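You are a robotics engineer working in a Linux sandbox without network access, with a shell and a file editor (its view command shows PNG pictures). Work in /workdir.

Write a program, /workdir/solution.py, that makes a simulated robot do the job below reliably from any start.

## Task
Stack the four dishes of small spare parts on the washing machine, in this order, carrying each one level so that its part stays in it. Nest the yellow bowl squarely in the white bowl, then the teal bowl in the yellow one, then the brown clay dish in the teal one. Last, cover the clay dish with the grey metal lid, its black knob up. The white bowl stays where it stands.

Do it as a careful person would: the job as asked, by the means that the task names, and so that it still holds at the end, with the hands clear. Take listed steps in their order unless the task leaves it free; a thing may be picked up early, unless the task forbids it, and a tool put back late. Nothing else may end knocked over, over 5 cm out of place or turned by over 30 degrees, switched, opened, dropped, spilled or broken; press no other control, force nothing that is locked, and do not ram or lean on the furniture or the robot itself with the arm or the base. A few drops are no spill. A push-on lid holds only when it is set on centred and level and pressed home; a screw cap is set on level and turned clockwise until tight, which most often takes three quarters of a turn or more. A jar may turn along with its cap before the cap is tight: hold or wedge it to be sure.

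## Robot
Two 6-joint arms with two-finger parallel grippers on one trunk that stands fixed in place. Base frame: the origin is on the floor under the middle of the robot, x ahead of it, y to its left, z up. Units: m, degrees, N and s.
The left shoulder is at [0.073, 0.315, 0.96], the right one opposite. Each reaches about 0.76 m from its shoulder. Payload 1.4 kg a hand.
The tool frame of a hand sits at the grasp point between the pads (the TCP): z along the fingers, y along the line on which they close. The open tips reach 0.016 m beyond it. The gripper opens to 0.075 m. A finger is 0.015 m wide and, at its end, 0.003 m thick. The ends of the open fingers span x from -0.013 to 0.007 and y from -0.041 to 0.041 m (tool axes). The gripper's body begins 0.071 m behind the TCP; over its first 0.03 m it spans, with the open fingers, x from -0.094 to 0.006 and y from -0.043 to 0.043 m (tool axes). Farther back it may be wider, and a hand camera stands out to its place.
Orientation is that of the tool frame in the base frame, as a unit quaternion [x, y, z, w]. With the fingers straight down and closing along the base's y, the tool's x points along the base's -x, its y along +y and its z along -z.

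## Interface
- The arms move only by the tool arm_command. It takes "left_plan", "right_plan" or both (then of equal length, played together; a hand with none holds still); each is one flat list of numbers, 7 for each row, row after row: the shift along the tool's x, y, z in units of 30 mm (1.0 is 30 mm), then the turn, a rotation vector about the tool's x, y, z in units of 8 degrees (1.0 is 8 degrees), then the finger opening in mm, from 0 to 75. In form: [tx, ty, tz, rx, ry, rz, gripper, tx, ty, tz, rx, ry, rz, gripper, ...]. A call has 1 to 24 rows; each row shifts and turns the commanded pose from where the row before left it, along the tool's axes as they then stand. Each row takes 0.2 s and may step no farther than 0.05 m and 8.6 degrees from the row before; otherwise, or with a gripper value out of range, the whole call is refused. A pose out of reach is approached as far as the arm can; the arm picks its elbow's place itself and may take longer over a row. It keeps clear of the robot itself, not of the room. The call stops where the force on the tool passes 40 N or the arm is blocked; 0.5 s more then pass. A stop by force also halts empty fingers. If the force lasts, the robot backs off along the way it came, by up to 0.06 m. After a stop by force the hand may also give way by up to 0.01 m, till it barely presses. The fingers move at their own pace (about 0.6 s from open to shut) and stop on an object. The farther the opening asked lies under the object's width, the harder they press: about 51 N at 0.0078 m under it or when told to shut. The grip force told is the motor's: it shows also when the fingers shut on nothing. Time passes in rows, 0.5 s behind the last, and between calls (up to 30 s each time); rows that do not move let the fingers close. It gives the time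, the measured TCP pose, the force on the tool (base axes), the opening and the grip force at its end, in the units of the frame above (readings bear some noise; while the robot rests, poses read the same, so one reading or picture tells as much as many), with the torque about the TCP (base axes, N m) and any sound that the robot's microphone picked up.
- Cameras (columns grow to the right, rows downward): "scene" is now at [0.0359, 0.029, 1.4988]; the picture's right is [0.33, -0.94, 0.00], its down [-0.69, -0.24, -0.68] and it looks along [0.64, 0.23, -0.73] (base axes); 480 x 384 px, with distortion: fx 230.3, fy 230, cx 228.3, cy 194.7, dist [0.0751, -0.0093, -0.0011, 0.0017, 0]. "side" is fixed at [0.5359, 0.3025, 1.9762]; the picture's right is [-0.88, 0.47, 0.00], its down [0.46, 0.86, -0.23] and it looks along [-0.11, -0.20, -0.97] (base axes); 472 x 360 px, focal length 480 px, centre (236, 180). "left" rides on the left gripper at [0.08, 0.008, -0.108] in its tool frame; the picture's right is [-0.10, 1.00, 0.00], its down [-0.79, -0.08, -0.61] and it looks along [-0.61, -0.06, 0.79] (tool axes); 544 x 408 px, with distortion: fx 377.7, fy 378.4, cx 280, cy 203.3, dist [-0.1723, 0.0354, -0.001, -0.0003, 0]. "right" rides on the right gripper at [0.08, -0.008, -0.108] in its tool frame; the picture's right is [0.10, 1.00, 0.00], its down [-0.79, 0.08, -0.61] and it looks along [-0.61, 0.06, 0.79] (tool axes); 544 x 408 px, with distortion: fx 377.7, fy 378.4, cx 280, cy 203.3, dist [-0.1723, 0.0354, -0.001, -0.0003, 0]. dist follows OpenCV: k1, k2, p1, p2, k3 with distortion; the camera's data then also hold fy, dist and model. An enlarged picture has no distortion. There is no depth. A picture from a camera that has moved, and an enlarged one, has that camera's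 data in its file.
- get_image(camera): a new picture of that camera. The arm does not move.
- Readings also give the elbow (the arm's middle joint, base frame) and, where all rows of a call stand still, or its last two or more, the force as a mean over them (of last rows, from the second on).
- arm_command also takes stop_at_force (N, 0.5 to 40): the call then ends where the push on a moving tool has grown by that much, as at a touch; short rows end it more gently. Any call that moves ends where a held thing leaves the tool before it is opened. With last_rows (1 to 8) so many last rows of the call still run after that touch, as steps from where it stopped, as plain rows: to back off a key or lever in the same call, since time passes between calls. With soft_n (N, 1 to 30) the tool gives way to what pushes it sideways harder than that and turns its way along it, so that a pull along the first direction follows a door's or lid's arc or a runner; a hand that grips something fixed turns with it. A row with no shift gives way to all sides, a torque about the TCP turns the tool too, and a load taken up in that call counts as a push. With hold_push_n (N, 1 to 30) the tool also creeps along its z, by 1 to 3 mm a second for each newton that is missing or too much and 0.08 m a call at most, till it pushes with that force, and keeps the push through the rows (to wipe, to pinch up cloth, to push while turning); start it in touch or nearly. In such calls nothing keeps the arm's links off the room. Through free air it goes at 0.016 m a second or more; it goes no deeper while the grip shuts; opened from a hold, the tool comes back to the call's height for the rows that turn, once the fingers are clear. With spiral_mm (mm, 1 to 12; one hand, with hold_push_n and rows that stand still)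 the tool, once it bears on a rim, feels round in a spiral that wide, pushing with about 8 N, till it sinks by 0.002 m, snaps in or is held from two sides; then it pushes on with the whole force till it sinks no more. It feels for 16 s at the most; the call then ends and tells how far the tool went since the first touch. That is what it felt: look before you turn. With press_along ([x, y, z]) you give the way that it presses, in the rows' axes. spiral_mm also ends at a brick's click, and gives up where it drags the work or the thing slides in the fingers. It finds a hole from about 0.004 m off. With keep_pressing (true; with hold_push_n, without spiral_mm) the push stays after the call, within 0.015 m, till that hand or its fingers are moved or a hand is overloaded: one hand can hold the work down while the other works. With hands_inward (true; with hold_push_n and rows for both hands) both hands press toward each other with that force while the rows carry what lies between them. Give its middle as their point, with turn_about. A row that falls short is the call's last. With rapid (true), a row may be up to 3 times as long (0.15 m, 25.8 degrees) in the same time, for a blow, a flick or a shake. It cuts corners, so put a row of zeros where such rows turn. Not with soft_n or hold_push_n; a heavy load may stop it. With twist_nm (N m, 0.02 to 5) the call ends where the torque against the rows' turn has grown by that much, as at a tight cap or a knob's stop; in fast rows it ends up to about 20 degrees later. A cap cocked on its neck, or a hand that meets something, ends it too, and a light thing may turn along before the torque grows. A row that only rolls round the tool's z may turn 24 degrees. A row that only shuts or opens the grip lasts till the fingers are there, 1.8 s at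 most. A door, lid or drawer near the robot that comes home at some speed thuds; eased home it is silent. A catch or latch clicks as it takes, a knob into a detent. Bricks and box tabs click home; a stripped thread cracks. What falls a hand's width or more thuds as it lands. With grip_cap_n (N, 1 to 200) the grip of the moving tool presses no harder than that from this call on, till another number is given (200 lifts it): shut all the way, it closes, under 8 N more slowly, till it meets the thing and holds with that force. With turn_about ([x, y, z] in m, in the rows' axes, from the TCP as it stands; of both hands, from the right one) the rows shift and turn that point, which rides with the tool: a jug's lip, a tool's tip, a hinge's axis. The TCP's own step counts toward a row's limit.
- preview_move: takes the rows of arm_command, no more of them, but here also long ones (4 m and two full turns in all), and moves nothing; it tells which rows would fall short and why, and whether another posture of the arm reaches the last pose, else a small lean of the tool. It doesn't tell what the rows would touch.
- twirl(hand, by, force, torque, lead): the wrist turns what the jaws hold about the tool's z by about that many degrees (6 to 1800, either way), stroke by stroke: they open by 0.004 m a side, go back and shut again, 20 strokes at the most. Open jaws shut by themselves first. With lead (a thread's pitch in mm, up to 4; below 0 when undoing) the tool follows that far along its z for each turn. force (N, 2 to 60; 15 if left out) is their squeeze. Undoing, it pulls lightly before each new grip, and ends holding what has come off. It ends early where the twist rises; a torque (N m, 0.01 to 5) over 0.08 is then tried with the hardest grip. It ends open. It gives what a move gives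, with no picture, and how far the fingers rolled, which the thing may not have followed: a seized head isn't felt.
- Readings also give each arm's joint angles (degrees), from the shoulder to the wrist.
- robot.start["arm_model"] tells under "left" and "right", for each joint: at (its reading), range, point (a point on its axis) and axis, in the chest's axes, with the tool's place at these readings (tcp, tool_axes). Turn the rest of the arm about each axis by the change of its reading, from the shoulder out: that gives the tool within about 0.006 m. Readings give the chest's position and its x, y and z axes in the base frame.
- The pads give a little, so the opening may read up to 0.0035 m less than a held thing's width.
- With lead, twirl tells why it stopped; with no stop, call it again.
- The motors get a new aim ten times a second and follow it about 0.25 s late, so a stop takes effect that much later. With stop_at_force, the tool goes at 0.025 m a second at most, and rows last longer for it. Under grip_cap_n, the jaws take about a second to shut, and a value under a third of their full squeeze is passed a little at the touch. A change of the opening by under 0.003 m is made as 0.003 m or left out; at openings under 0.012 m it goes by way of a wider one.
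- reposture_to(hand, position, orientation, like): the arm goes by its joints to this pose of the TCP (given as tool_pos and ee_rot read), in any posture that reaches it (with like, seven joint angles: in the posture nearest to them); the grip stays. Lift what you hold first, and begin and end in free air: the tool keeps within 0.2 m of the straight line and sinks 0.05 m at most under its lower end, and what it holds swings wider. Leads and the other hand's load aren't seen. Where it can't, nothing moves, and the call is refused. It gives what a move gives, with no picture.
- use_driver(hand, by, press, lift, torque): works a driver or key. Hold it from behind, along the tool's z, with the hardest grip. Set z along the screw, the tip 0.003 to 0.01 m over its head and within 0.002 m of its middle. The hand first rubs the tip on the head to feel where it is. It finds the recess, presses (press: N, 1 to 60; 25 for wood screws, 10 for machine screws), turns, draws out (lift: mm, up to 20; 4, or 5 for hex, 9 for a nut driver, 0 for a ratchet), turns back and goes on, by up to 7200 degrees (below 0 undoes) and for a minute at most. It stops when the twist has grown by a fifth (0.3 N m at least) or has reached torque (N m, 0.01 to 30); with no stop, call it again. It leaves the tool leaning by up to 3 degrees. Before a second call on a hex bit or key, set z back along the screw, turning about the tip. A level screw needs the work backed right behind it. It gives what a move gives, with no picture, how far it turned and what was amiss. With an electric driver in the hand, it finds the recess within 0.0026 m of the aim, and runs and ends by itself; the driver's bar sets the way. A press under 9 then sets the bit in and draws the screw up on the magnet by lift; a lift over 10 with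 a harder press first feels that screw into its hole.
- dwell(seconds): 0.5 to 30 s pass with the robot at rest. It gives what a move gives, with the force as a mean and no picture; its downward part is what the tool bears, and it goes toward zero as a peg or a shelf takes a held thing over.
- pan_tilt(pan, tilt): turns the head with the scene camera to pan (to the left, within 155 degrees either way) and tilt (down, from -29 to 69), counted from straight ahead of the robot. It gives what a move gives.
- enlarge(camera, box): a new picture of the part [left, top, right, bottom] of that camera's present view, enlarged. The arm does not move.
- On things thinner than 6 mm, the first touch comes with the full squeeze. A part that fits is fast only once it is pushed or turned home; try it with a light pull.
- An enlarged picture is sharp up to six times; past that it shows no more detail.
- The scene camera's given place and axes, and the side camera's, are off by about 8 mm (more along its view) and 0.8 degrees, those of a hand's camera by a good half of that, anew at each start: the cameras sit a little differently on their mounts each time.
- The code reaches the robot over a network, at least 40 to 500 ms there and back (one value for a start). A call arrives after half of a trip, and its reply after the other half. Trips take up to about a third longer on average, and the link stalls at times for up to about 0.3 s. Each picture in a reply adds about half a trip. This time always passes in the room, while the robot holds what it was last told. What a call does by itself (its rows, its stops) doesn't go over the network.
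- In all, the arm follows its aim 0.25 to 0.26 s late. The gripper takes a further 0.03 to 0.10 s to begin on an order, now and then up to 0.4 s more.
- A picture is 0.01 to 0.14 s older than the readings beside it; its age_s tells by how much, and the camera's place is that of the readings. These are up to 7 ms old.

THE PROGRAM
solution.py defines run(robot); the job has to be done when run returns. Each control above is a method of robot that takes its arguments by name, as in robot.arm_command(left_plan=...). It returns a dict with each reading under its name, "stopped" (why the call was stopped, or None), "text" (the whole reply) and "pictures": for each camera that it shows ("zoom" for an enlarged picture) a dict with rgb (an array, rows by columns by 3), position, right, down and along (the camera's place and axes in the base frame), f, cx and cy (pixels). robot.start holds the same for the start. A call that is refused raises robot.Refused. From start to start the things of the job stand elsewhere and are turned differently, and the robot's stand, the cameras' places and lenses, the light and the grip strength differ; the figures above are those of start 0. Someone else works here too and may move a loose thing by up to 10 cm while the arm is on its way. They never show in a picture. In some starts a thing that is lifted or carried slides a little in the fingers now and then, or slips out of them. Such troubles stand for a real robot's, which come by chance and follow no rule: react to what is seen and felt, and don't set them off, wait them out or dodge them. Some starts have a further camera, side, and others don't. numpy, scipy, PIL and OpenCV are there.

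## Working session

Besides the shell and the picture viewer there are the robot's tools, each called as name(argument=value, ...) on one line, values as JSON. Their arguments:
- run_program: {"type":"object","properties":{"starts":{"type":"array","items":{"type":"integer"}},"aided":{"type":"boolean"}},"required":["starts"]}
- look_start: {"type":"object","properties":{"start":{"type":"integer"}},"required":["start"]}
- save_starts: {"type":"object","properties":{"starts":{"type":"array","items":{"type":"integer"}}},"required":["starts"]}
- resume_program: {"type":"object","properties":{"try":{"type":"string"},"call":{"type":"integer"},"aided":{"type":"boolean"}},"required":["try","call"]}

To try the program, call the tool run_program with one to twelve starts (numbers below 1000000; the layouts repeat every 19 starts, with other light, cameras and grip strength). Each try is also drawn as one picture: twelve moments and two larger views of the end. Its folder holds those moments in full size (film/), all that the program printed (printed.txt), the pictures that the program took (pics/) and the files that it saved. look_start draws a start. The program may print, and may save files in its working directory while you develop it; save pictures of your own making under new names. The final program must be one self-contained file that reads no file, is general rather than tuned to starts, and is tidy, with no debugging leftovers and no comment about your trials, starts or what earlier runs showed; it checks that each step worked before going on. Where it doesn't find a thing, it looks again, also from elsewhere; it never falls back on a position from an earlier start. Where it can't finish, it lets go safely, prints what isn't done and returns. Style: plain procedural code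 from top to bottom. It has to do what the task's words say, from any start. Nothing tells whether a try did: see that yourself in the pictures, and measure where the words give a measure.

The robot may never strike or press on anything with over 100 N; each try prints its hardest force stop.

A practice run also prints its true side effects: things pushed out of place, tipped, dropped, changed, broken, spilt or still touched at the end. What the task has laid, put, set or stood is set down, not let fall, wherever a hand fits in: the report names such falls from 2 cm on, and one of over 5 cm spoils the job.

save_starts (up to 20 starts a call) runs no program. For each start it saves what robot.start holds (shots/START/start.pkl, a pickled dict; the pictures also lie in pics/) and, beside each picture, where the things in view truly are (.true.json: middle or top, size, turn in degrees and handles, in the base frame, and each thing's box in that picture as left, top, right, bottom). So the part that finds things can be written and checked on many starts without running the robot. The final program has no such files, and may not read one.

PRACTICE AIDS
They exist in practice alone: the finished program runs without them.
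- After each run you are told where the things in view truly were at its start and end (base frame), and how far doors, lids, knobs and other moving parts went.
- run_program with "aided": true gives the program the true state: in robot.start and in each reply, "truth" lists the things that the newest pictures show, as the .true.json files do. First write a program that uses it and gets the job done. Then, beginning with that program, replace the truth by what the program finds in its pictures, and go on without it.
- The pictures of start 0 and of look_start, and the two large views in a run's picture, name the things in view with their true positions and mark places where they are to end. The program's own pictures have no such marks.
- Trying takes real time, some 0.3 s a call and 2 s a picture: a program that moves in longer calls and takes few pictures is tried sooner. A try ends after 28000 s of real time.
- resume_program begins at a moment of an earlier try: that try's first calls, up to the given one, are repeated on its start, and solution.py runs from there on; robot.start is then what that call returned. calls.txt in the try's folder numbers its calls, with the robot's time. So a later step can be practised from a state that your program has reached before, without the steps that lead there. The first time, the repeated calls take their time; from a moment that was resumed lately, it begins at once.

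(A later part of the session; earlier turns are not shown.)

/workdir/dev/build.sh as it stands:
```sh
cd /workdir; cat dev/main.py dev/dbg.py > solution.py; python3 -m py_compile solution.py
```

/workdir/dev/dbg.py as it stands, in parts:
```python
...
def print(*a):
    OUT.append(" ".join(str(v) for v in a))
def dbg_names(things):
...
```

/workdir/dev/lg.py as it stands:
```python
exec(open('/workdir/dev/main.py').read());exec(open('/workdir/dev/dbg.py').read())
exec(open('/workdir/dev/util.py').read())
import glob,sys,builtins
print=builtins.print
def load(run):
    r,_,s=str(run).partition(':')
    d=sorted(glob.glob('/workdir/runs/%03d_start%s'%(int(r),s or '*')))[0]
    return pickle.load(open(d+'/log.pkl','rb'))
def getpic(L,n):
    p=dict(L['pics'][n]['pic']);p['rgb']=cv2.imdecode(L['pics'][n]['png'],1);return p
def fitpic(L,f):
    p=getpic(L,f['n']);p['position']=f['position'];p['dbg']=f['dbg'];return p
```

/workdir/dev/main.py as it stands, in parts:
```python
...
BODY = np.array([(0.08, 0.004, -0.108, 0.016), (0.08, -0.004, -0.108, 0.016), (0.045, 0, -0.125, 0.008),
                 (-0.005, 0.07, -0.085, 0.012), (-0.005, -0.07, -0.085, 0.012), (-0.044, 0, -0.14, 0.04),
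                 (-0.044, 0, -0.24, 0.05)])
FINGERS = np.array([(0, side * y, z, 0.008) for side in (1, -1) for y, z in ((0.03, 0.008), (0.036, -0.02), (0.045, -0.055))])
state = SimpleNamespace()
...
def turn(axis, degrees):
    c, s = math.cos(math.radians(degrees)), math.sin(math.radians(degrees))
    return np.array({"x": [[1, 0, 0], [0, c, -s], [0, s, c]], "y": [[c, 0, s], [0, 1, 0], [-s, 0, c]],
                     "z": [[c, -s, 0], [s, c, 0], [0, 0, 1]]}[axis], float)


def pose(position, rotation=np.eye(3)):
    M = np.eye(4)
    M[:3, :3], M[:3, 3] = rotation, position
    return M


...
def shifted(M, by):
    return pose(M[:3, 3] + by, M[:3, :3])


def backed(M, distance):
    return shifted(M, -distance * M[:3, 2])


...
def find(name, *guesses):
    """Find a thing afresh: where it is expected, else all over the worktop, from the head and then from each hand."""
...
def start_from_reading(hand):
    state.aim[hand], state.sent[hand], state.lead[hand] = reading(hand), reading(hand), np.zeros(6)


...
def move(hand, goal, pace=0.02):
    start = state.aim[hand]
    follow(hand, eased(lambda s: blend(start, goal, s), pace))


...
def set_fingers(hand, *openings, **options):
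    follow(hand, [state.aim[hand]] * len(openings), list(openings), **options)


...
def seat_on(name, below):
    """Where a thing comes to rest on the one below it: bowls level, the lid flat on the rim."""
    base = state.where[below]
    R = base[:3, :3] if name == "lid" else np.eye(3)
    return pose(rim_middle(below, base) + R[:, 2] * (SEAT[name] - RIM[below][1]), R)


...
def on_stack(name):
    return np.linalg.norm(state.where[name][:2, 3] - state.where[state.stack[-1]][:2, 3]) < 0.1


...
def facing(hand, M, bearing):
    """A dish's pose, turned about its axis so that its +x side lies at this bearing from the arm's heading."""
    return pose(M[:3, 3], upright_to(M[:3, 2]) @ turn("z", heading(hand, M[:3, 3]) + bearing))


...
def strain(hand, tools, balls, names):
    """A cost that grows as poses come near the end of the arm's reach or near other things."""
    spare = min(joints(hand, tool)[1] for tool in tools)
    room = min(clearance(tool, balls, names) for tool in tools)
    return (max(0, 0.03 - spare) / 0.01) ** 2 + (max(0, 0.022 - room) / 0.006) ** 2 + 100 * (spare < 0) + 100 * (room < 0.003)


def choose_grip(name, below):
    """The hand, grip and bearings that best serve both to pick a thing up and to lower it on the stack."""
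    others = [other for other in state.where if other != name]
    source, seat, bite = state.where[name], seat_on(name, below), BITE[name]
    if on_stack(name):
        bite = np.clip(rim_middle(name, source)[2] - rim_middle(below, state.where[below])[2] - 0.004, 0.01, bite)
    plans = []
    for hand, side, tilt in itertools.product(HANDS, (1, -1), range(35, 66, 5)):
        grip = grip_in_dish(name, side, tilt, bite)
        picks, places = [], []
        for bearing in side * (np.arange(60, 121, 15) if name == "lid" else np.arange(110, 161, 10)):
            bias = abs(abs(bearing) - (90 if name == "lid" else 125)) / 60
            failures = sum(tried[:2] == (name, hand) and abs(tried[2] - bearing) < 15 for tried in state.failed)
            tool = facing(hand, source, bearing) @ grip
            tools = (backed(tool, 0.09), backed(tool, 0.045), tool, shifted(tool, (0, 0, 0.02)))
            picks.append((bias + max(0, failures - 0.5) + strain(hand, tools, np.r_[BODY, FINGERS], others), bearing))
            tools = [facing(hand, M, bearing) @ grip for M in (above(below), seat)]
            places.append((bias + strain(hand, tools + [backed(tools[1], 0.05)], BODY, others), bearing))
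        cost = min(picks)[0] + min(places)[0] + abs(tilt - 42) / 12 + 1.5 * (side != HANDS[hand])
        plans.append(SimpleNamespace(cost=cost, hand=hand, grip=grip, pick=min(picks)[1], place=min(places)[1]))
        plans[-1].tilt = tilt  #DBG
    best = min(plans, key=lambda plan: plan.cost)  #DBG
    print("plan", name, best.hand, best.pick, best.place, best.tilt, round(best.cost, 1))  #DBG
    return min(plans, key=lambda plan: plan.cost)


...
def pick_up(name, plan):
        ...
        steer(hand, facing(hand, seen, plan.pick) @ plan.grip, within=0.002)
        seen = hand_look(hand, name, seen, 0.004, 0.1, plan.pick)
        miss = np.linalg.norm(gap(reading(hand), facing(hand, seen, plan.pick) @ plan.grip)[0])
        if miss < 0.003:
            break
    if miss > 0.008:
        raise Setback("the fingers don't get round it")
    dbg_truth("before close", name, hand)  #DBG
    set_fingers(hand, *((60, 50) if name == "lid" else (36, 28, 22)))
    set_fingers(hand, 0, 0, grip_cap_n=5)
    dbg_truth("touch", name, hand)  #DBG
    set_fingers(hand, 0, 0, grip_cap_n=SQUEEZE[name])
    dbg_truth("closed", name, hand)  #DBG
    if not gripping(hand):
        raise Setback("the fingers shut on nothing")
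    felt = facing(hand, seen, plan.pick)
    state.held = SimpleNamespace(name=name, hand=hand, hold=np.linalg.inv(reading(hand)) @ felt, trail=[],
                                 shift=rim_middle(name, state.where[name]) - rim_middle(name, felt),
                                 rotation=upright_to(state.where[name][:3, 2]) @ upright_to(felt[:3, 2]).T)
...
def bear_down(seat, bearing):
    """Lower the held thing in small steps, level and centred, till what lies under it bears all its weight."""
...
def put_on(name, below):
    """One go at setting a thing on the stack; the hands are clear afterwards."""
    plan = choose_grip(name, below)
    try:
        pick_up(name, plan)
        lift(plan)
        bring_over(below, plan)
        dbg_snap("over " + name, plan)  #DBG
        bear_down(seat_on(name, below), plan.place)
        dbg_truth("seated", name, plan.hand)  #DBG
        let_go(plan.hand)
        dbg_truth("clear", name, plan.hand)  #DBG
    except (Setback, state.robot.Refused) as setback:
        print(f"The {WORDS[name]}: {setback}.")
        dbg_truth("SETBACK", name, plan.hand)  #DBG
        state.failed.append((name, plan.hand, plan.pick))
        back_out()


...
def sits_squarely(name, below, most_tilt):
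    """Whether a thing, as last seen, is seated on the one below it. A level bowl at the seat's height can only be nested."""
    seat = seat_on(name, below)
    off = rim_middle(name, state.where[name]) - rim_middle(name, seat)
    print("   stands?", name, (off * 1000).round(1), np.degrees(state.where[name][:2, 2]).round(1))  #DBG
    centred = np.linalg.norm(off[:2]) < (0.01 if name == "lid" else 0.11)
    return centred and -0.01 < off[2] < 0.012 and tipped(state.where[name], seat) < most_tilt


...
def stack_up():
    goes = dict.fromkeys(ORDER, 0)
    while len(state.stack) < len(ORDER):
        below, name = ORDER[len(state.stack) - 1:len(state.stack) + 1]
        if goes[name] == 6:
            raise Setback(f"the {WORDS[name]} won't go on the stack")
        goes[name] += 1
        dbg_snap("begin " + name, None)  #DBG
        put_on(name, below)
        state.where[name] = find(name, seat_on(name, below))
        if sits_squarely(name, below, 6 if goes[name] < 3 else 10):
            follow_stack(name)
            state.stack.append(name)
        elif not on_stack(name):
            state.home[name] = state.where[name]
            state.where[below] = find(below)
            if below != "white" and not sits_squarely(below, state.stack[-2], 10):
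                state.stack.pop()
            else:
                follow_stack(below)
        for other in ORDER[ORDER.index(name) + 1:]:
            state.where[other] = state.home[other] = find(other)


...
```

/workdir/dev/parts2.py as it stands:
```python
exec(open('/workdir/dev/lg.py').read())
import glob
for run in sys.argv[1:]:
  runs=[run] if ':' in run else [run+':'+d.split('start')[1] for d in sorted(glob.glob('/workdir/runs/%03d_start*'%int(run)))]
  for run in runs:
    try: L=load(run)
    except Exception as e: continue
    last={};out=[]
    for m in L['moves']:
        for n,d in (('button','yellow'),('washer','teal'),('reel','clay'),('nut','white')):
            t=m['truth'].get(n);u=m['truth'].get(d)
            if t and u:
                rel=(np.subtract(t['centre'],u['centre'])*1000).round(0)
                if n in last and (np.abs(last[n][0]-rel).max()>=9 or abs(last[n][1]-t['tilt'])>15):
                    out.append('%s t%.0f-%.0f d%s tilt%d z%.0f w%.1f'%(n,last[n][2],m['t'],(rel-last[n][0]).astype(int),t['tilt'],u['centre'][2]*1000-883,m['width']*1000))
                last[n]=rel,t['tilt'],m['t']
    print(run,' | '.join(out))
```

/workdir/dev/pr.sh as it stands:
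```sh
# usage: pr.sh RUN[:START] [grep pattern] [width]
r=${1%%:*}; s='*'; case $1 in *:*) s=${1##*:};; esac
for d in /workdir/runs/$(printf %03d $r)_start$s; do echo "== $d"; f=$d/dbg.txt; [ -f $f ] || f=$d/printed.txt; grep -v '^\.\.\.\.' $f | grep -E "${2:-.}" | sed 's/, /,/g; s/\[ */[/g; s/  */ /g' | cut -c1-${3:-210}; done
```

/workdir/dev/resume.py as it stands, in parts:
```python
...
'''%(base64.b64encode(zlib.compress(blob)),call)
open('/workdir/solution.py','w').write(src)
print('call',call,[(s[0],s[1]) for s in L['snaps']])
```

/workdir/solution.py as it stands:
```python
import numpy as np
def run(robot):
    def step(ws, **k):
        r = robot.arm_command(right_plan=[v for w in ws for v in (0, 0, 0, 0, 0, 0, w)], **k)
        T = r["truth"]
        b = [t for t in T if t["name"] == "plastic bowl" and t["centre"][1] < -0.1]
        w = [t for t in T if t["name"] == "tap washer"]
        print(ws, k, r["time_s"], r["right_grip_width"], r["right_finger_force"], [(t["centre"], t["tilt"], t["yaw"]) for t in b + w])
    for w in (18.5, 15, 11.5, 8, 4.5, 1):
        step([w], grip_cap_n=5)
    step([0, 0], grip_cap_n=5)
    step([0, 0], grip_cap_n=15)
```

resume_program(try="019_start15", call=84, aided=true)

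```text
start 15: the program ran to its end; ended at 113 s after 8 calls; force stops 0; side effects: fruit bowl is still touched; picture: runs/021_start15/film.png
truly, at the start (base frame, m): plastic bowl middle [0.5, 0.213, 0.883], turned 90.0 degrees; breakfast bowl top [0.56, 0.013, 0.855], turned 90.0 degrees; plastic bowl middle [0.68, -0.177, 0.883], turned 90.0 degrees; mill bowl top [0.5, 0.213, 0.855], turned 90.0 degrees; clay bowl middle [0.68, 0.193, 0.878], turned 90.0 degrees; fruit bowl top [0.68, -0.177, 0.855], turned 90.0 degrees; pot lid middle [0.5, -0.197, 0.873], turned 90.0 degrees; washing machine start button middle [0.404, -0.225, 0.76], slid to -0.0 (shut 0.0, open 0.002); tumble dryer start button middle [0.384, 0.415, 0.76], slid to -0.0 (shut 0.0, open 0.002); washing machine power button middle [0.404, -0.12, 0.76], slid to -0.0 (shut 0.0, open 0.002); coat button middle [0.5, 0.213, 0.857], turned 90.0 degrees; clothes peg middle [0.483, 0.42, 0.855], turned 121.0 degrees; arm of a red peg middle [0.491, 0.427, 0.855], turned to -0.0 degrees (shut 0.0, open 22.0); washing machine soap drawer middle [0.487, 0.216, 0.77], slid to 0.0 (shut 0.0, open 0.2); tumble dryer power button middle [0.384, 0.52, 0.76], slid to -0.0 (shut 0.0, open 0.002); clothes peg middle [0.506, 0.48, 0.855], turned 113.0 degrees
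truly, at the end (base frame, m): plastic bowl middle [0.56, 0.013, 0.906], turned 73.0 degrees; breakfast bowl top [0.56, 0.013, 0.855], turned 90.0 degrees; plastic bowl middle [0.684, -0.183, 0.884], turned 77.0 degrees; mill bowl top [0.56, 0.013, 0.878], turned 73.0 degrees; clay bowl middle [0.68, 0.193, 0.878], turned 90.0 degrees; fruit bowl top [0.684, -0.182, 0.856], turned 77.0 degrees; pot lid middle [0.5, -0.197, 0.873], turned 90.0 degrees; tap washer middle [0.681, -0.174, 0.858], turned 91.0 degrees; detergent bottle middle [0.87, -0.17, 0.937], turned -90.0 degrees; detergent pump middle [0.852, -0.17, 1.059], slid to -0.0 (shut 0.0, open 0.013); coat button middle [0.56, 0.013, 0.88], turned 72.0 degrees; bowl middle [0.56, 0.013, 0.883], turned 90.0 degrees; hex nut middle [0.56, 0.013, 0.859], turned 90.0 degrees; clothes peg middle [0.466, 0.524, 0.855], turned 53.0 degrees; arm of a yellow peg middle [0.476, 0.519, 0.855], turned to -0.0 degrees (shut 0.0, open 22.0); dosing cup middle [0.87, -0.037, 0.88], turned 90.0 degrees
truly, parts that move: washing machine start button slides from 0 (shut) to 2 (open) mm: -0 at the start, -0 to -0 on the way, -0 at the end; tumble dryer start button slides from 0 (shut) to 2 (open) mm: -0 at the start, -0 to -0 on the way, -0 at the end; washing machine power button slides from 0 (shut) to 2 (open) mm: -0 at the start, -0 to -0 on the way, -0 at the end; arm of a red peg turns from 0 (shut) to 22 (open) degrees: -0 at the start, -0 to -0 on the way, -0 at the end; washing machine soap drawer slides from 0 (shut) to 200 (open) mm: 0 at the start, 0 to 0 on the way, 0 at the end; tumble dryer power button slides from 0 (shut) to 2 (open) mm: -0 at the start, -0 to -0 on the way, -0 at the end; arm of a yellow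 peg turns from 0 (shut) to 22 (open) degrees: -0 at the start, -0 to -0 on the way, -0 at the end; arm of a pink peg turns from 0 (shut) to 22 (open) degrees: -0 at the start, -0 to -0 on the way, -0 at the end
[18.5] {'grip_cap_n': 5} 104.5 0.0182 0.0 [([0.68, -0.177, 0.883], 0, 90.0), ([0.68, -0.177, 0.857], 0, 90.0)]
[15] {'grip_cap_n': 5} 105.4 0.0139 0.1 [([0.68, -0.177, 0.883], 0, 90.0), ([0.68, -0.177, 0.857], 0, 90.0)]
[11.5] {'grip_cap_n': 5} 106.7 0.0109 0.0 [([0.679, -0.179, 0.883], 0, 89.0), ([0.679, -0.179, 0.857], 0, 89.0)]
[8] {'grip_cap_n': 5} 108.1 0.0079 0.1 [([0.69, -0.184, 0.883], 0, 73.0), ([0.689, -0.184, 0.857], 0, 74.0)]
[4.5] {'grip_cap_n': 5} 109.5 0.0053 0.0 [([0.686, -0.183, 0.883], 0, 77.0), ([0.681, -0.179, 0.857], 0, 89.0)]
[1] {'grip_cap_n': 5} 110.8 0.0026 9.2 [([0.684, -0.183, 0.884], 2, 77.0), ([0.681, -0.174, 0.858], 2, 91.0)]
[0, 0] {'grip_cap_n': 5} 111.9 0.0026 9.2 [([0.684, -0.183, 0.884], 2, 77.0), ([0.681, -0.174, 0.858], 2, 91.0)]
[0, 0] {'grip_cap_n': 15} 113.0 0.0023 17.1 [([0.684, -0.183, 0.884], 2, 77.0), ([0.681, -0.174, 0.858], 2, 91.0)]
```

```bash
cd /workdir && cat > dev/x4.py <<'E'

def run(robot):
    state.robot, state.reply = robot, robot.start
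    state.aim, state.sent, state.lead, state.opening, state.held = {}, {}, {}, {"right": 22}, None
    h = "right"
    start_from_reading(h)
    def where():
        t = dbg_names(state.reply["truth"])
        b, w = t["teal"], t["washer"]
        return np.array(b["centre"]), b["yaw"], turn("z", -b["yaw"]) @ np.subtract(w["centre"], b["centre"]) * 1000, w["tilt"]
    set_fingers(h, 22)
    base, c0 = state.aim[h], where()[0]
    V = dict(A=[([0, 0], 5)], B=[([18.5, 15, 11.5, 8, 4.5, 1], 5), ([0], 5)], C=[([12, 8], 5), ([0, 0], 5)], D=[([0, 0], 1)], E=[([18.5, 15, 11.5, 8, 4.5], 2), ([0, 0], 2)], F=[([18.5, 15, 11.5, 8, 4.5, 1], 1), ([0], 1)])
    out = {k: [] for k in V}
    for rep in range(6):
        for k, v in V.items():
            c = where()[0]
            for sign in (1, -1):
                set_fingers(h, 26, grip_cap_n=15)
                a = sign * 7 + (rep % 3 - 1) * 3
                move(h, pose(base[:3, 3], turn("z", a) @ base[:3, :3]))
                set_fingers(h, 22)
                b0 = where()
                t0 = state.reply["time_s"]
                for ws, cap in v:
                    set_fingers(h, *ws, grip_cap_n=cap)
                b1 = where()
                out[k].append((round(np.linalg.norm((b1[2] - b0[2])[:2])), round(b1[1] - b0[1]), round(state.reply["right_grip_width"] * 1000), round(state.reply["time_s"] - t0)))
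    for k, v in out.items():
        builtins.print(k, "hop", [e[0] for e in v], "turn", [e[1] for e in v], "w", [e[2] for e in v], "s", v[0][3])
E
cat dev/main.py dev/dbg.py dev/x4.py > solution.py
```

```text
(no output)
```

resume_program(try="019_start15", call=84, aided=true)

```text
start 15: the program ran to its end; ended at 608 s after 337 calls; force stops 0; side effects: fruit bowl is still touched; picture: runs/022_start15/film.png
truly, at the start (base frame, m): plastic bowl middle [0.5, 0.213, 0.883], turned 90.0 degrees; breakfast bowl top [0.56, 0.013, 0.855], turned 90.0 degrees; plastic bowl middle [0.68, -0.177, 0.883], turned 90.0 degrees; mill bowl top [0.5, 0.213, 0.855], turned 90.0 degrees; clay bowl middle [0.68, 0.193, 0.878], turned 90.0 degrees; fruit bowl top [0.68, -0.177, 0.855], turned 90.0 degrees; pot lid middle [0.5, -0.197, 0.873], turned 90.0 degrees; washing machine start button middle [0.404, -0.225, 0.76], slid to -0.0 (shut 0.0, open 0.002); tumble dryer start button middle [0.384, 0.415, 0.76], slid to -0.0 (shut 0.0, open 0.002); washing machine power button middle [0.404, -0.12, 0.76], slid to -0.0 (shut 0.0, open 0.002); coat button middle [0.5, 0.213, 0.857], turned 90.0 degrees; clothes peg middle [0.483, 0.42, 0.855], turned 121.0 degrees; arm of a red peg middle [0.491, 0.427, 0.855], turned to -0.0 degrees (shut 0.0, open 22.0); washing machine soap drawer middle [0.487, 0.216, 0.77], slid to 0.0 (shut 0.0, open 0.2); tumble dryer power button middle [0.384, 0.52, 0.76], slid to -0.0 (shut 0.0, open 0.002); clothes peg middle [0.506, 0.48, 0.855], turned 113.0 degrees
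truly, at the end (base frame, m): plastic bowl middle [0.56, 0.013, 0.906], turned 73.0 degrees; breakfast bowl top [0.56, 0.013, 0.855], turned 90.0 degrees; plastic bowl middle [0.697, -0.185, 0.884], turned 73.0 degrees; mill bowl top [0.56, 0.013, 0.878], turned 73.0 degrees; clay bowl middle [0.68, 0.193, 0.878], turned 90.0 degrees; fruit bowl top [0.698, -0.184, 0.856], turned 73.0 degrees; pot lid middle [0.5, -0.197, 0.873], turned 90.0 degrees; tap washer middle [0.716, -0.168, 0.859], turned -29.0 degrees; detergent bottle middle [0.87, -0.17, 0.937], turned -90.0 degrees; detergent pump middle [0.852, -0.17, 1.059], slid to -0.0 (shut 0.0, open 0.013); coat button middle [0.56, 0.013, 0.88], turned 72.0 degrees; bowl middle [0.56, 0.013, 0.883], turned 90.0 degrees; dosing cup middle [0.87, -0.037, 0.88], turned 90.0 degrees; clothes peg middle [0.466, 0.524, 0.855], turned 53.0 degrees; arm of a yellow peg middle [0.476, 0.519, 0.855], turned to -0.0 degrees (shut 0.0, open 22.0); clothes peg middle [0.481, 0.585, 0.855], turned -164.0 degrees
truly, parts that move: washing machine start button slides from 0 (shut) to 2 (open) mm: -0 at the start, -0 to -0 on the way, -0 at the end; tumble dryer start button slides from 0 (shut) to 2 (open) mm: -0 at the start, -0 to -0 on the way, -0 at the end; washing machine power button slides from 0 (shut) to 2 (open) mm: -0 at the start, -0 to -0 on the way, -0 at the end; arm of a red peg turns from 0 (shut) to 22 (open) degrees: -0 at the start, -0 to -0 on the way, -0 at the end; washing machine soap drawer slides from 0 (shut) to 200 (open) mm: 0 at the start, 0 to 0 on the way, 0 at the end; tumble dryer power button slides from 0 (shut) to 2 (open) mm: -0 at the start, -0 to -0 on the way, -0 at the end; detergent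 pump slides from 0 (shut) to 13 (open) mm: -0 at the start, -0 to -0 on the way, -0 at the end; arm of a yellow peg turns from 0 (shut) to 22 (open) degrees: -0 at the start, -0 to -0 on the way, -0 at the end
A hop [1, 11, 0, 11, 3, 11, 11, 24, 2, 2, 4, 5] turn [-3, -29, 16, -14, 21, -14, 12, -15, 18, -16, 20, -14] w [5, 6, 3, 3, 4, 3, 4, 3, 4, 3, 3, 3] s 2
B hop [1, 6, 0, 24, 2, 5, 1, 4, 2, 2, 1, 2] turn [25, -15, 14, -19, 16, -16, 14, -16, 19, -24, 19, -21] w [3, 2, 3, 4, 4, 3, 4, 3, 4, 5, 5, 3] s 3
C hop [3, 19, 5, 9, 1, 1, 2, 2, 1, 11, 1, 7] turn [15, -15, 21, -16, 16, -25, 16, -14, 19, -14, 16, -15] w [3, 2, 3, 2, 4, 5, 4, 3, 4, 2, 4, 3] s 4
D hop [2, 3, 10, 30, 6, 1, 7, 2, 12, 2, 1, 14] turn [14, -14, 16, -20, 23, -17, 15, -14, 16, -18, 15, -16] w [3, 3, 3, 5, 4, 2, 4, 3, 4, 4, 4, 3] s 2
E hop [24, 20, 4, 16, 12, 7, 1, 3, 3, 25, 2, 6] turn [16, -15, 21, -15, 16, -16, 15, -17, 19, -17, 16, -16] w [3, 3, 3, 3, 4, 3, 4, 3, 4, 3, 5, 3] s 4
F hop [3, 6, 0, 1, 15, 1, 1, 4, 2, 9, 0, 8] turn [13, -13, 14, -18, 14, -17, 16, -15, 19, -22, 14, -14] w [4, 3, 4, 4, 4, 4, 4, 3, 4, 4, 4, 3] s 3
```

```bash
cd /workdir && python3 - <<'E'
s=open('dev/main.py').read()
s=s.replace('''    set_fingers(hand, *((60, 50) if name == "lid" else (36, 28, 22)))
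    set_fingers(hand, 0, 0, grip_cap_n=5)
''','''    set_fingers(hand, *((60, 50, 0) if name == "lid" else np.arange(36, 0, -3.5)), 0, grip_cap_n=5)
''')
s=s.replace("6 if goes[name] < 3 else 10","8 if goes[name] < 3 else 11")
s=s.replace('sits_squarely(below, state.stack[-2], 10)','sits_squarely(below, state.stack[-2], 11)')
s=s.replace('''            tool = facing(hand, source, bearing) @ grip
            tools = (backed(tool, 0.09), backed(tool, 0.045), tool, shifted(tool, (0, 0, 0.02)))
            picks.append((bias + max(0, failures - 0.5) + strain(hand, tools, np.r_[BODY, FINGERS], others), bearing))
''','''            dish = facing(hand, source, bearing)
            tool, sunken = dish @ grip, -15 * dish[2, 0] * on_stack(name)
            tools = (backed(tool, 0.09), backed(tool, 0.045), tool, shifted(tool, (0, 0, 0.02)))
            picks.append((bias + sunken + max(0, failures - 0.5) + strain(hand, tools, np.r_[BODY, FINGERS], others), bearing))
''')
open('dev/main.py','w').write(s)
E
sh dev/build.sh
python3 - <<'E'
s=open('/workdir/solution.py').read()
s=s.replace("        bear_down(seat_on(name, below), plan.place)","""        state.bad = getattr(state, "bad", set())
        first = name not in state.bad
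        state.bad.add(name)
        a = 100 * state.reply["time_s"]
        bear_down(shifted(seat_on(name, below), first * (0.016 if name == "lid" else 0.007) * np.array([math.cos(a), math.sin(a), 0])), plan.place)""")
open('/workdir/solution.py','w').write(s)
E
python3 -m py_compile solution.py
```

```text
(no output)
```

run_program(starts=[3,5,11], aided=true)

```text
start 3: the program ran to its end; ended at 393 s after 331 calls; force stops 0; side effects: none; picture: runs/023_start3/film.png
truly, at the start (base frame, m): plastic bowl middle [0.5, 0.257, 0.883], turned 90.0 degrees; breakfast bowl top [0.56, 0.057, 0.855], turned 90.0 degrees; plastic bowl middle [0.68, -0.133, 0.883], turned 90.0 degrees; mill bowl top [0.5, 0.257, 0.855], turned 90.0 degrees; clay bowl middle [0.68, 0.237, 0.878], turned 90.0 degrees; fruit bowl top [0.68, -0.133, 0.855], turned 90.0 degrees; pot lid middle [0.49, -0.138, 0.873], turned -12.0 degrees; washing machine start button middle [0.404, -0.175, 0.76], slid to -0.0 (shut 0.0, open 0.002); coat button middle [0.5, 0.257, 0.857], turned 90.0 degrees; washing machine soap drawer middle [0.487, 0.266, 0.77], slid to 0.0 (shut 0.0, open 0.2); tumble dryer start button middle [0.384, 0.465, 0.76], slid to -0.0 (shut 0.0, open 0.002); clothes peg middle [0.483, 0.47, 0.855], turned 121.0 degrees; arm of a red peg middle [0.491, 0.477, 0.855], turned to -0.0 degrees (shut 0.0, open 22.0); washing machine program dial middle [0.396, 0.085, 0.776], turned to -0.0 degrees (shut 0.0, open 315.0); washing machine power button middle [0.404, -0.07, 0.76], slid to -0.0 (shut 0.0, open 0.002); clothes peg middle [0.506, 0.53, 0.855], turned 113.0 degrees
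truly, at the end (base frame, m): plastic bowl middle [0.561, 0.057, 0.906], turned 67.0 degrees; breakfast bowl top [0.56, 0.056, 0.855], turned 86.0 degrees; plastic bowl middle [0.562, 0.055, 0.934], turned 102.0 degrees; mill bowl top [0.561, 0.057, 0.878], turned 67.0 degrees; clay bowl middle [0.553, 0.056, 0.966], turned 69.0 degrees; fruit bowl top [0.565, 0.055, 0.906], turned 102.0 degrees; pot lid middle [0.558, 0.056, 1.017], turned 7.0 degrees; clothes peg middle [0.466, 0.574, 0.855], turned 53.0 degrees; arm of a yellow peg middle [0.476, 0.569, 0.855], turned to -0.0 degrees (shut 0.0, open 22.0); clothes peg middle [0.483, 0.47, 0.855], turned 121.0 degrees; arm of a red peg middle [0.491, 0.477, 0.855], turned to -0.0 degrees (shut 0.0, open 22.0); clothes peg middle [0.506, 0.53, 0.855], turned 113.0 degrees; arm of a blue peg middle [0.515, 0.536, 0.855], turned to -0.0 degrees (shut 0.0, open 22.0); clothes peg middle [0.481, 0.635, 0.855], turned -164.0 degrees; arm of a pink peg middle [0.476, 0.645, 0.855], turned to -0.0 degrees (shut 0.0, open 22.0); arm of a pink peg middle [0.465, 0.682, 0.855], turned to -0.0 degrees (shut 0.0, open 22.0)
truly, parts that move: washing machine start button slides from 0 (shut) to 2 (open) mm: -0 at the start, -0 to -0 on the way, -0 at the end; washing machine soap drawer slides from 0 (shut) to 200 (open) mm: 0 at the start, 0 to 0 on the way, 0 at the end; tumble dryer start button slides from 0 (shut) to 2 (open) mm: -0 at the start, -0 to -0 on the way, -0 at the end; arm of a red peg turns from 0 (shut) to 22 (open) degrees: -0 at the start, -0 to -0 on the way, -0 at the end; washing machine program dial turns from 0 (shut) to 315 (open) degrees: -0 at the start, -0 to -0 on the way, -0 at the end; washing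 machine power button slides from 0 (shut) to 2 (open) mm: -0 at the start, -0 to -0 on the way, -0 at the end; arm of a blue peg turns from 0 (shut) to 22 (open) degrees: -0 at the start, -0 to -0 on the way, -0 at the end; arm of a green peg turns from 0 (shut) to 22 (open) degrees: -0 at the start, -0 to -0 on the way, -0 at the end
Done: the dishes are stacked and covered.

start 5: the program ran to its end; ended at 439 s after 318 calls; force stops 0; side effects: none; picture: runs/023_start5/film.png
truly, at the start (base frame, m): plastic bowl middle [0.45, 0.254, 0.883], turned 90.0 degrees; breakfast bowl top [0.51, 0.054, 0.855], turned 90.0 degrees; plastic bowl middle [0.63, -0.136, 0.883], turned 90.0 degrees; mill bowl top [0.45, 0.254, 0.855], turned 90.0 degrees; clay bowl middle [0.63, 0.234, 0.878], turned 90.0 degrees; fruit bowl top [0.63, -0.136, 0.855], turned 90.0 degrees; pot lid middle [0.439, -0.121, 0.873], turned -91.0 degrees; coat button middle [0.45, 0.254, 0.857], turned 90.0 degrees; washing machine soap drawer middle [0.437, 0.266, 0.77], slid to 0.0 (shut 0.0, open 0.2); washing machine start button middle [0.354, -0.175, 0.76], slid to -0.0 (shut 0.0, open 0.002); tumble dryer start button middle [0.334, 0.465, 0.76], slid to -0.0 (shut 0.0, open 0.002); clothes peg middle [0.433, 0.47, 0.855], turned 121.0 degrees; arm of a red peg middle [0.441, 0.477, 0.855], turned to -0.0 degrees (shut 0.0, open 22.0); washing machine program dial middle [0.346, 0.085, 0.776], turned to -0.0 degrees (shut 0.0, open 315.0); clothes peg middle [0.456, 0.53, 0.855], turned 113.0 degrees; tap washer middle [0.63, -0.136, 0.857], turned 90.0 degrees
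truly, at the end (base frame, m): plastic bowl middle [0.513, 0.056, 0.905], turned 71.0 degrees; breakfast bowl top [0.511, 0.056, 0.855], turned 94.0 degrees; plastic bowl middle [0.508, 0.057, 0.932], turned 107.0 degrees; mill bowl top [0.517, 0.055, 0.877], turned 71.0 degrees; clay bowl middle [0.509, 0.053, 0.966], turned 78.0 degrees; fruit bowl top [0.508, 0.058, 0.904], turned 107.0 degrees; pot lid middle [0.504, 0.06, 1.016], turned -89.0 degrees; clothes peg middle [0.416, 0.574, 0.855], turned 53.0 degrees; arm of a yellow peg middle [0.426, 0.569, 0.855], turned to -0.0 degrees (shut 0.0, open 22.0); clothes peg middle [0.456, 0.53, 0.855], turned 113.0 degrees; clothes peg middle [0.433, 0.47, 0.855], turned 121.0 degrees; arm of a red peg middle [0.441, 0.477, 0.855], turned to -0.0 degrees (shut 0.0, open 22.0); arm of a blue peg middle [0.465, 0.536, 0.855], turned to -0.0 degrees (shut 0.0, open 22.0); clothes peg middle [0.431, 0.635, 0.855], turned -164.0 degrees; arm of a pink peg middle [0.426, 0.645, 0.855], turned to -0.0 degrees (shut 0.0, open 22.0); clothes peg middle [0.5, 0.595, 0.855], turned 41.0 degrees
truly, parts that move: washing machine soap drawer slides from 0 (shut) to 200 (open) mm: 0 at the start, 0 to 0 on the way, 0 at the end; washing machine start button slides from 0 (shut) to 2 (open) mm: -0 at the start, -0 to -0 on the way, -0 at the end; tumble dryer start button slides from 0 (shut) to 2 (open) mm: -0 at the start, -0 to -0 on the way, -0 at the end; arm of a red peg turns from 0 (shut) to 22 (open) degrees: -0 at the start, -0 to -0 on the way, -0 at the end; washing machine program dial turns from 0 (shut) to 315 (open) degrees: -0 at the start, -0 to -0 on the way, -0 at the end; arm of a yellow peg turns from 0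 (shut) to 22 (open) degrees: -0 at the start, -0 to -0 on the way, -0 at the end; arm of a blue peg turns from 0 (shut) to 22 (open) degrees: -0 at the start, -0 to -0 on the way, -0 at the end; arm of a pink peg turns from 0 (shut) to 22 (open) degrees: -0 at the start, -0 to -0 on the way, -0 at the end
Done: the dishes are stacked and covered.

start 11: the program ran to its end; ended at 385 s after 323 calls; force stops 0; side effects: none; picture: runs/023_start11/film.png
truly, at the start (base frame, m): plastic bowl middle [0.55, 0.26, 0.883], turned 90.0 degrees; breakfast bowl top [0.61, 0.06, 0.855], turned 90.0 degrees; plastic bowl middle [0.73, -0.13, 0.883], turned 90.0 degrees; mill bowl top [0.55, 0.26, 0.855], turned 90.0 degrees; clay bowl middle [0.73, 0.24, 0.878], turned 90.0 degrees; fruit bowl top [0.73, -0.13, 0.855], turned 90.0 degrees; pot lid middle [0.55, -0.15, 0.873], turned 90.0 degrees; coat button middle [0.55, 0.26, 0.857], turned 90.0 degrees; washing machine soap drawer middle [0.537, 0.266, 0.77], slid to 0.0 (shut 0.0, open 0.2); washing machine start button middle [0.454, -0.175, 0.76], slid to -0.0 (shut 0.0, open 0.002); tumble dryer start button middle [0.434, 0.465, 0.76], slid to -0.0 (shut 0.0, open 0.002); clothes peg middle [0.533, 0.47, 0.855], turned 121.0 degrees; arm of a red peg middle [0.541, 0.477, 0.855], turned to -0.0 degrees (shut 0.0, open 22.0); washing machine program dial middle [0.446, 0.085, 0.776], turned to -0.0 degrees (shut 0.0, open 315.0); washing machine power button middle [0.454, -0.07, 0.76], slid to -0.0 (shut 0.0, open 0.002); clothes peg middle [0.556, 0.53, 0.855], turned 113.0 degrees
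truly, at the end (base frame, m): plastic bowl middle [0.609, 0.057, 0.901], turned 83.0 degrees; breakfast bowl top [0.61, 0.057, 0.855], turned 93.0 degrees; plastic bowl middle [0.609, 0.057, 0.928], turned 83.0 degrees; mill bowl top [0.609, 0.056, 0.872], turned 83.0 degrees; clay bowl middle [0.612, 0.061, 0.962], turned 72.0 degrees; fruit bowl top [0.608, 0.055, 0.9], turned 83.0 degrees; pot lid middle [0.614, 0.061, 1.013], turned 110.0 degrees; clothes peg middle [0.516, 0.574, 0.855], turned 53.0 degrees; arm of a yellow peg middle [0.526, 0.569, 0.855], turned to -0.0 degrees (shut 0.0, open 22.0); clothes peg middle [0.533, 0.47, 0.855], turned 121.0 degrees; arm of a red peg middle [0.541, 0.477, 0.855], turned to -0.0 degrees (shut 0.0, open 22.0); clothes peg middle [0.556, 0.53, 0.855], turned 113.0 degrees; arm of a blue peg middle [0.565, 0.536, 0.855], turned to -0.0 degrees (shut 0.0, open 22.0); clothes peg middle [0.531, 0.635, 0.855], turned -164.0 degrees; arm of a pink peg middle [0.526, 0.645, 0.855], turned to -0.0 degrees (shut 0.0, open 22.0); arm of a pink peg middle [0.515, 0.682, 0.855], turned to -0.0 degrees (shut 0.0, open 22.0)
truly, parts that move: washing machine soap drawer slides from 0 (shut) to 200 (open) mm: 0 at the start, 0 to 0 on the way, 0 at the end; washing machine start button slides from 0 (shut) to 2 (open) mm: -0 at the start, -0 to -0 on the way, -0 at the end; tumble dryer start button slides from 0 (shut) to 2 (open) mm: -0 at the start, -0 to -0 on the way, -0 at the end; arm of a red peg turns from 0 (shut) to 22 (open) degrees: -0 at the start, -0 to -0 on the way, -0 at the end; washing machine program dial turns from 0 (shut) to 315 (open) degrees: -0 at the start, -0 to -0 on the way, -0 at the end; washing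 machine power button slides from 0 (shut) to 2 (open) mm: -0 at the start, -0 to -0 on the way, -0 at the end; arm of a yellow peg turns from 0 (shut) to 22 (open) degrees: -0 at the start, -0 to -0 on the way, -0 at the end; arm of a blue peg turns from 0 (shut) to 22 (open) degrees: -0 at the start, -0 to -0 on the way, -0 at the end
Done: the dishes are stacked and covered.
```

```bash
cd /workdir && sh dev/build.sh; sh dev/pr.sh 23 'plan|stands|The |Not|Giving|^==|clear' 190 | sed -E 's/ w 0.07[0-9]* [0-9.]+ F [^|]*//' | awk '/plan/{p=$0;next}/clear/{c=$0;next}{print p,c,$0;p="";c=""}' | sed -E 's/clear t [0-9.]+//; s/plan //' | cut -c1-190; python3 dev/parts2.py 23
```

```text
  == /workdir/runs/023_start11
yellow left 120 120 45 0.4  | white [0.61,0.06,0.883] -1 90.0 | yellow [0.609,0.06,0.904] 2 78.0  stands? yellow [0.9 0.2 2.3] [2.6 -0.3]
teal right -110 -120 55 3.8  | yellow [0.609,0.058,0.903] 3 82.0 | teal [0.611,0.056,0.934] 2 87.0  stands? teal [-1. -5. 2.2] [-0.2 -0.9]
clay left 130 120 50 1.4  | teal [0.609,0.057,0.928] 4 83.0 | clay [0.611,0.062,0.963] 1 72.0  stands? clay [1.3 6.6 -2.4] [-0.3 0.3]
lid left 90 90 55 1.7  | clay [0.612,0.062,0.963] 0 72.0 | lid [0.629,0.054,1.014] 0 109.0  stands? lid [16.5 -7.8 1.6] [0. 0.4]
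lid left 90 90 60 1.6  | clay [0.612,0.061,0.962] 1 72.0 | lid [0.614,0.061,1.013] 1 110.0  stands? lid [1.8 -1.3 0.9] [-0.2 0.4]
  == /workdir/runs/023_start3
yellow left 120 120 40 0.3  | white [0.559,0.058,0.883] -1 90.0 | yellow [0.56,0.059,0.906] 1 71.0  stands? yellow [-0.4 1.3 5. ] [-1.2 -0.3]
teal right -120 -120 50 0.9  | yellow [0.561,0.057,0.906] 1 67.0 | teal [0.56,0.056,0.933] 1 103.0  stands? teal [0.6 -2.4 -2. ] [-0.8 -0.5]
clay left 120 120 45 1.0  | teal [0.562,0.055,0.934] 6 102.0 | clay [0.553,0.056,0.967] 4 69.0  stands? clay [-4.7 0.5 2. ] [3.9 0.4]
lid left 90 90 50 0.7  | clay [0.553,0.056,0.967] 4 69.0 | lid [0.543,0.049,1.018] 4 5.0  stands? lid [-14.8 -6.4 2.4] [3.9 0.3]
lid left 90 90 55 1.6  | clay [0.553,0.056,0.966] 5 69.0 | lid [0.558,0.056,1.017] 5 7.0  stands? lid [0.3 0.1 1. ] [4.3 0.4]
  == /workdir/runs/023_start5
yellow left 120 120 40 0.3  | white [0.511,0.054,0.883] -1 90.0 | yellow [0.514,0.053,0.906] 8 68.0  stands? yellow [-1.1 -0.1 5.8] [-7.3 3.1]
teal right -130 -130 40 0.3  | yellow [0.514,0.051,0.906] 8 67.0 | teal [0.509,0.053,0.933] 4 104.0  stands? teal [-2.5 -1.2 -2.3] [-3.8 0.6]
clay left 120 120 40 0.5  | teal [0.507,0.058,0.933] 2 108.0 | clay [0.508,0.054,0.967] 6 79.0  stands? clay [-1.8 2.6 3. ] [-4.8 4.4]
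lid left 105 90 40 0.5  | clay [0.509,0.053,0.966] 7 78.0 | lid [0.514,0.047,1.018] 7 -89.0  stands? lid [10.3 -10.6 1.2] [-4.5 5.2]
lid right -90 -90 50 -1.1  | clay [0.509,0.053,0.966] 8 78.0 | lid [0.504,0.06,1.016] 8 -89.0  stands? lid [0.2 1.1 0.1] [-5. 6.]
23:11 washer t94-98 d[10  9  1] tilt4 z2 w7.0
23:3 
23:5 washer t116-120 d[17  2  0] tilt2 z1 w2.6 | reel t208-209 d[11 -3  0] tilt1 z-4 w8.9
```

```bash
cd /workdir && sed -i 's/(0.01 if name == "lid" else 0.11)/(0.007 if name == "lid" else 0.11)/' dev/main.py && sh dev/build.sh && cp dev/main.py dev/main_v24.py && cat > dev/sum.sh <<'E'
# one line per placement: plan, true tilt, what the head measured
cd /workdir; sh dev/pr.sh $1 'plan|stands|The |Not|Giving|Back|^==|clear|!!' 220 | python3 -c "
import sys,re
o=[]
for l in sys.stdin:
    l=l.strip()
    if l.startswith('=='): print(' '.join(o)); o=[l.split('start')[1]+':']
    elif l.startswith('plan'): w=l.split(); o.append('%s/%s%s,%s c%s'%(w[1][0].upper(),w[2][0],w[3],w[5],w[6]))
    elif l.startswith('clear'):
        m=re.findall(r'\] (-?\d+) -?[\d.]+',l[l.find('|'):]) ; o.append('t'+'/'.join(m)+' |')
    elif l.startswith('stands'): pass
    else: o.append('<<'+l[:70]+'>>')
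print(' '.join(o))"
python3 dev/parts2.py $1 | grep ' [a-z]' | cut -c1-200
E
```

```text
(no output)
```

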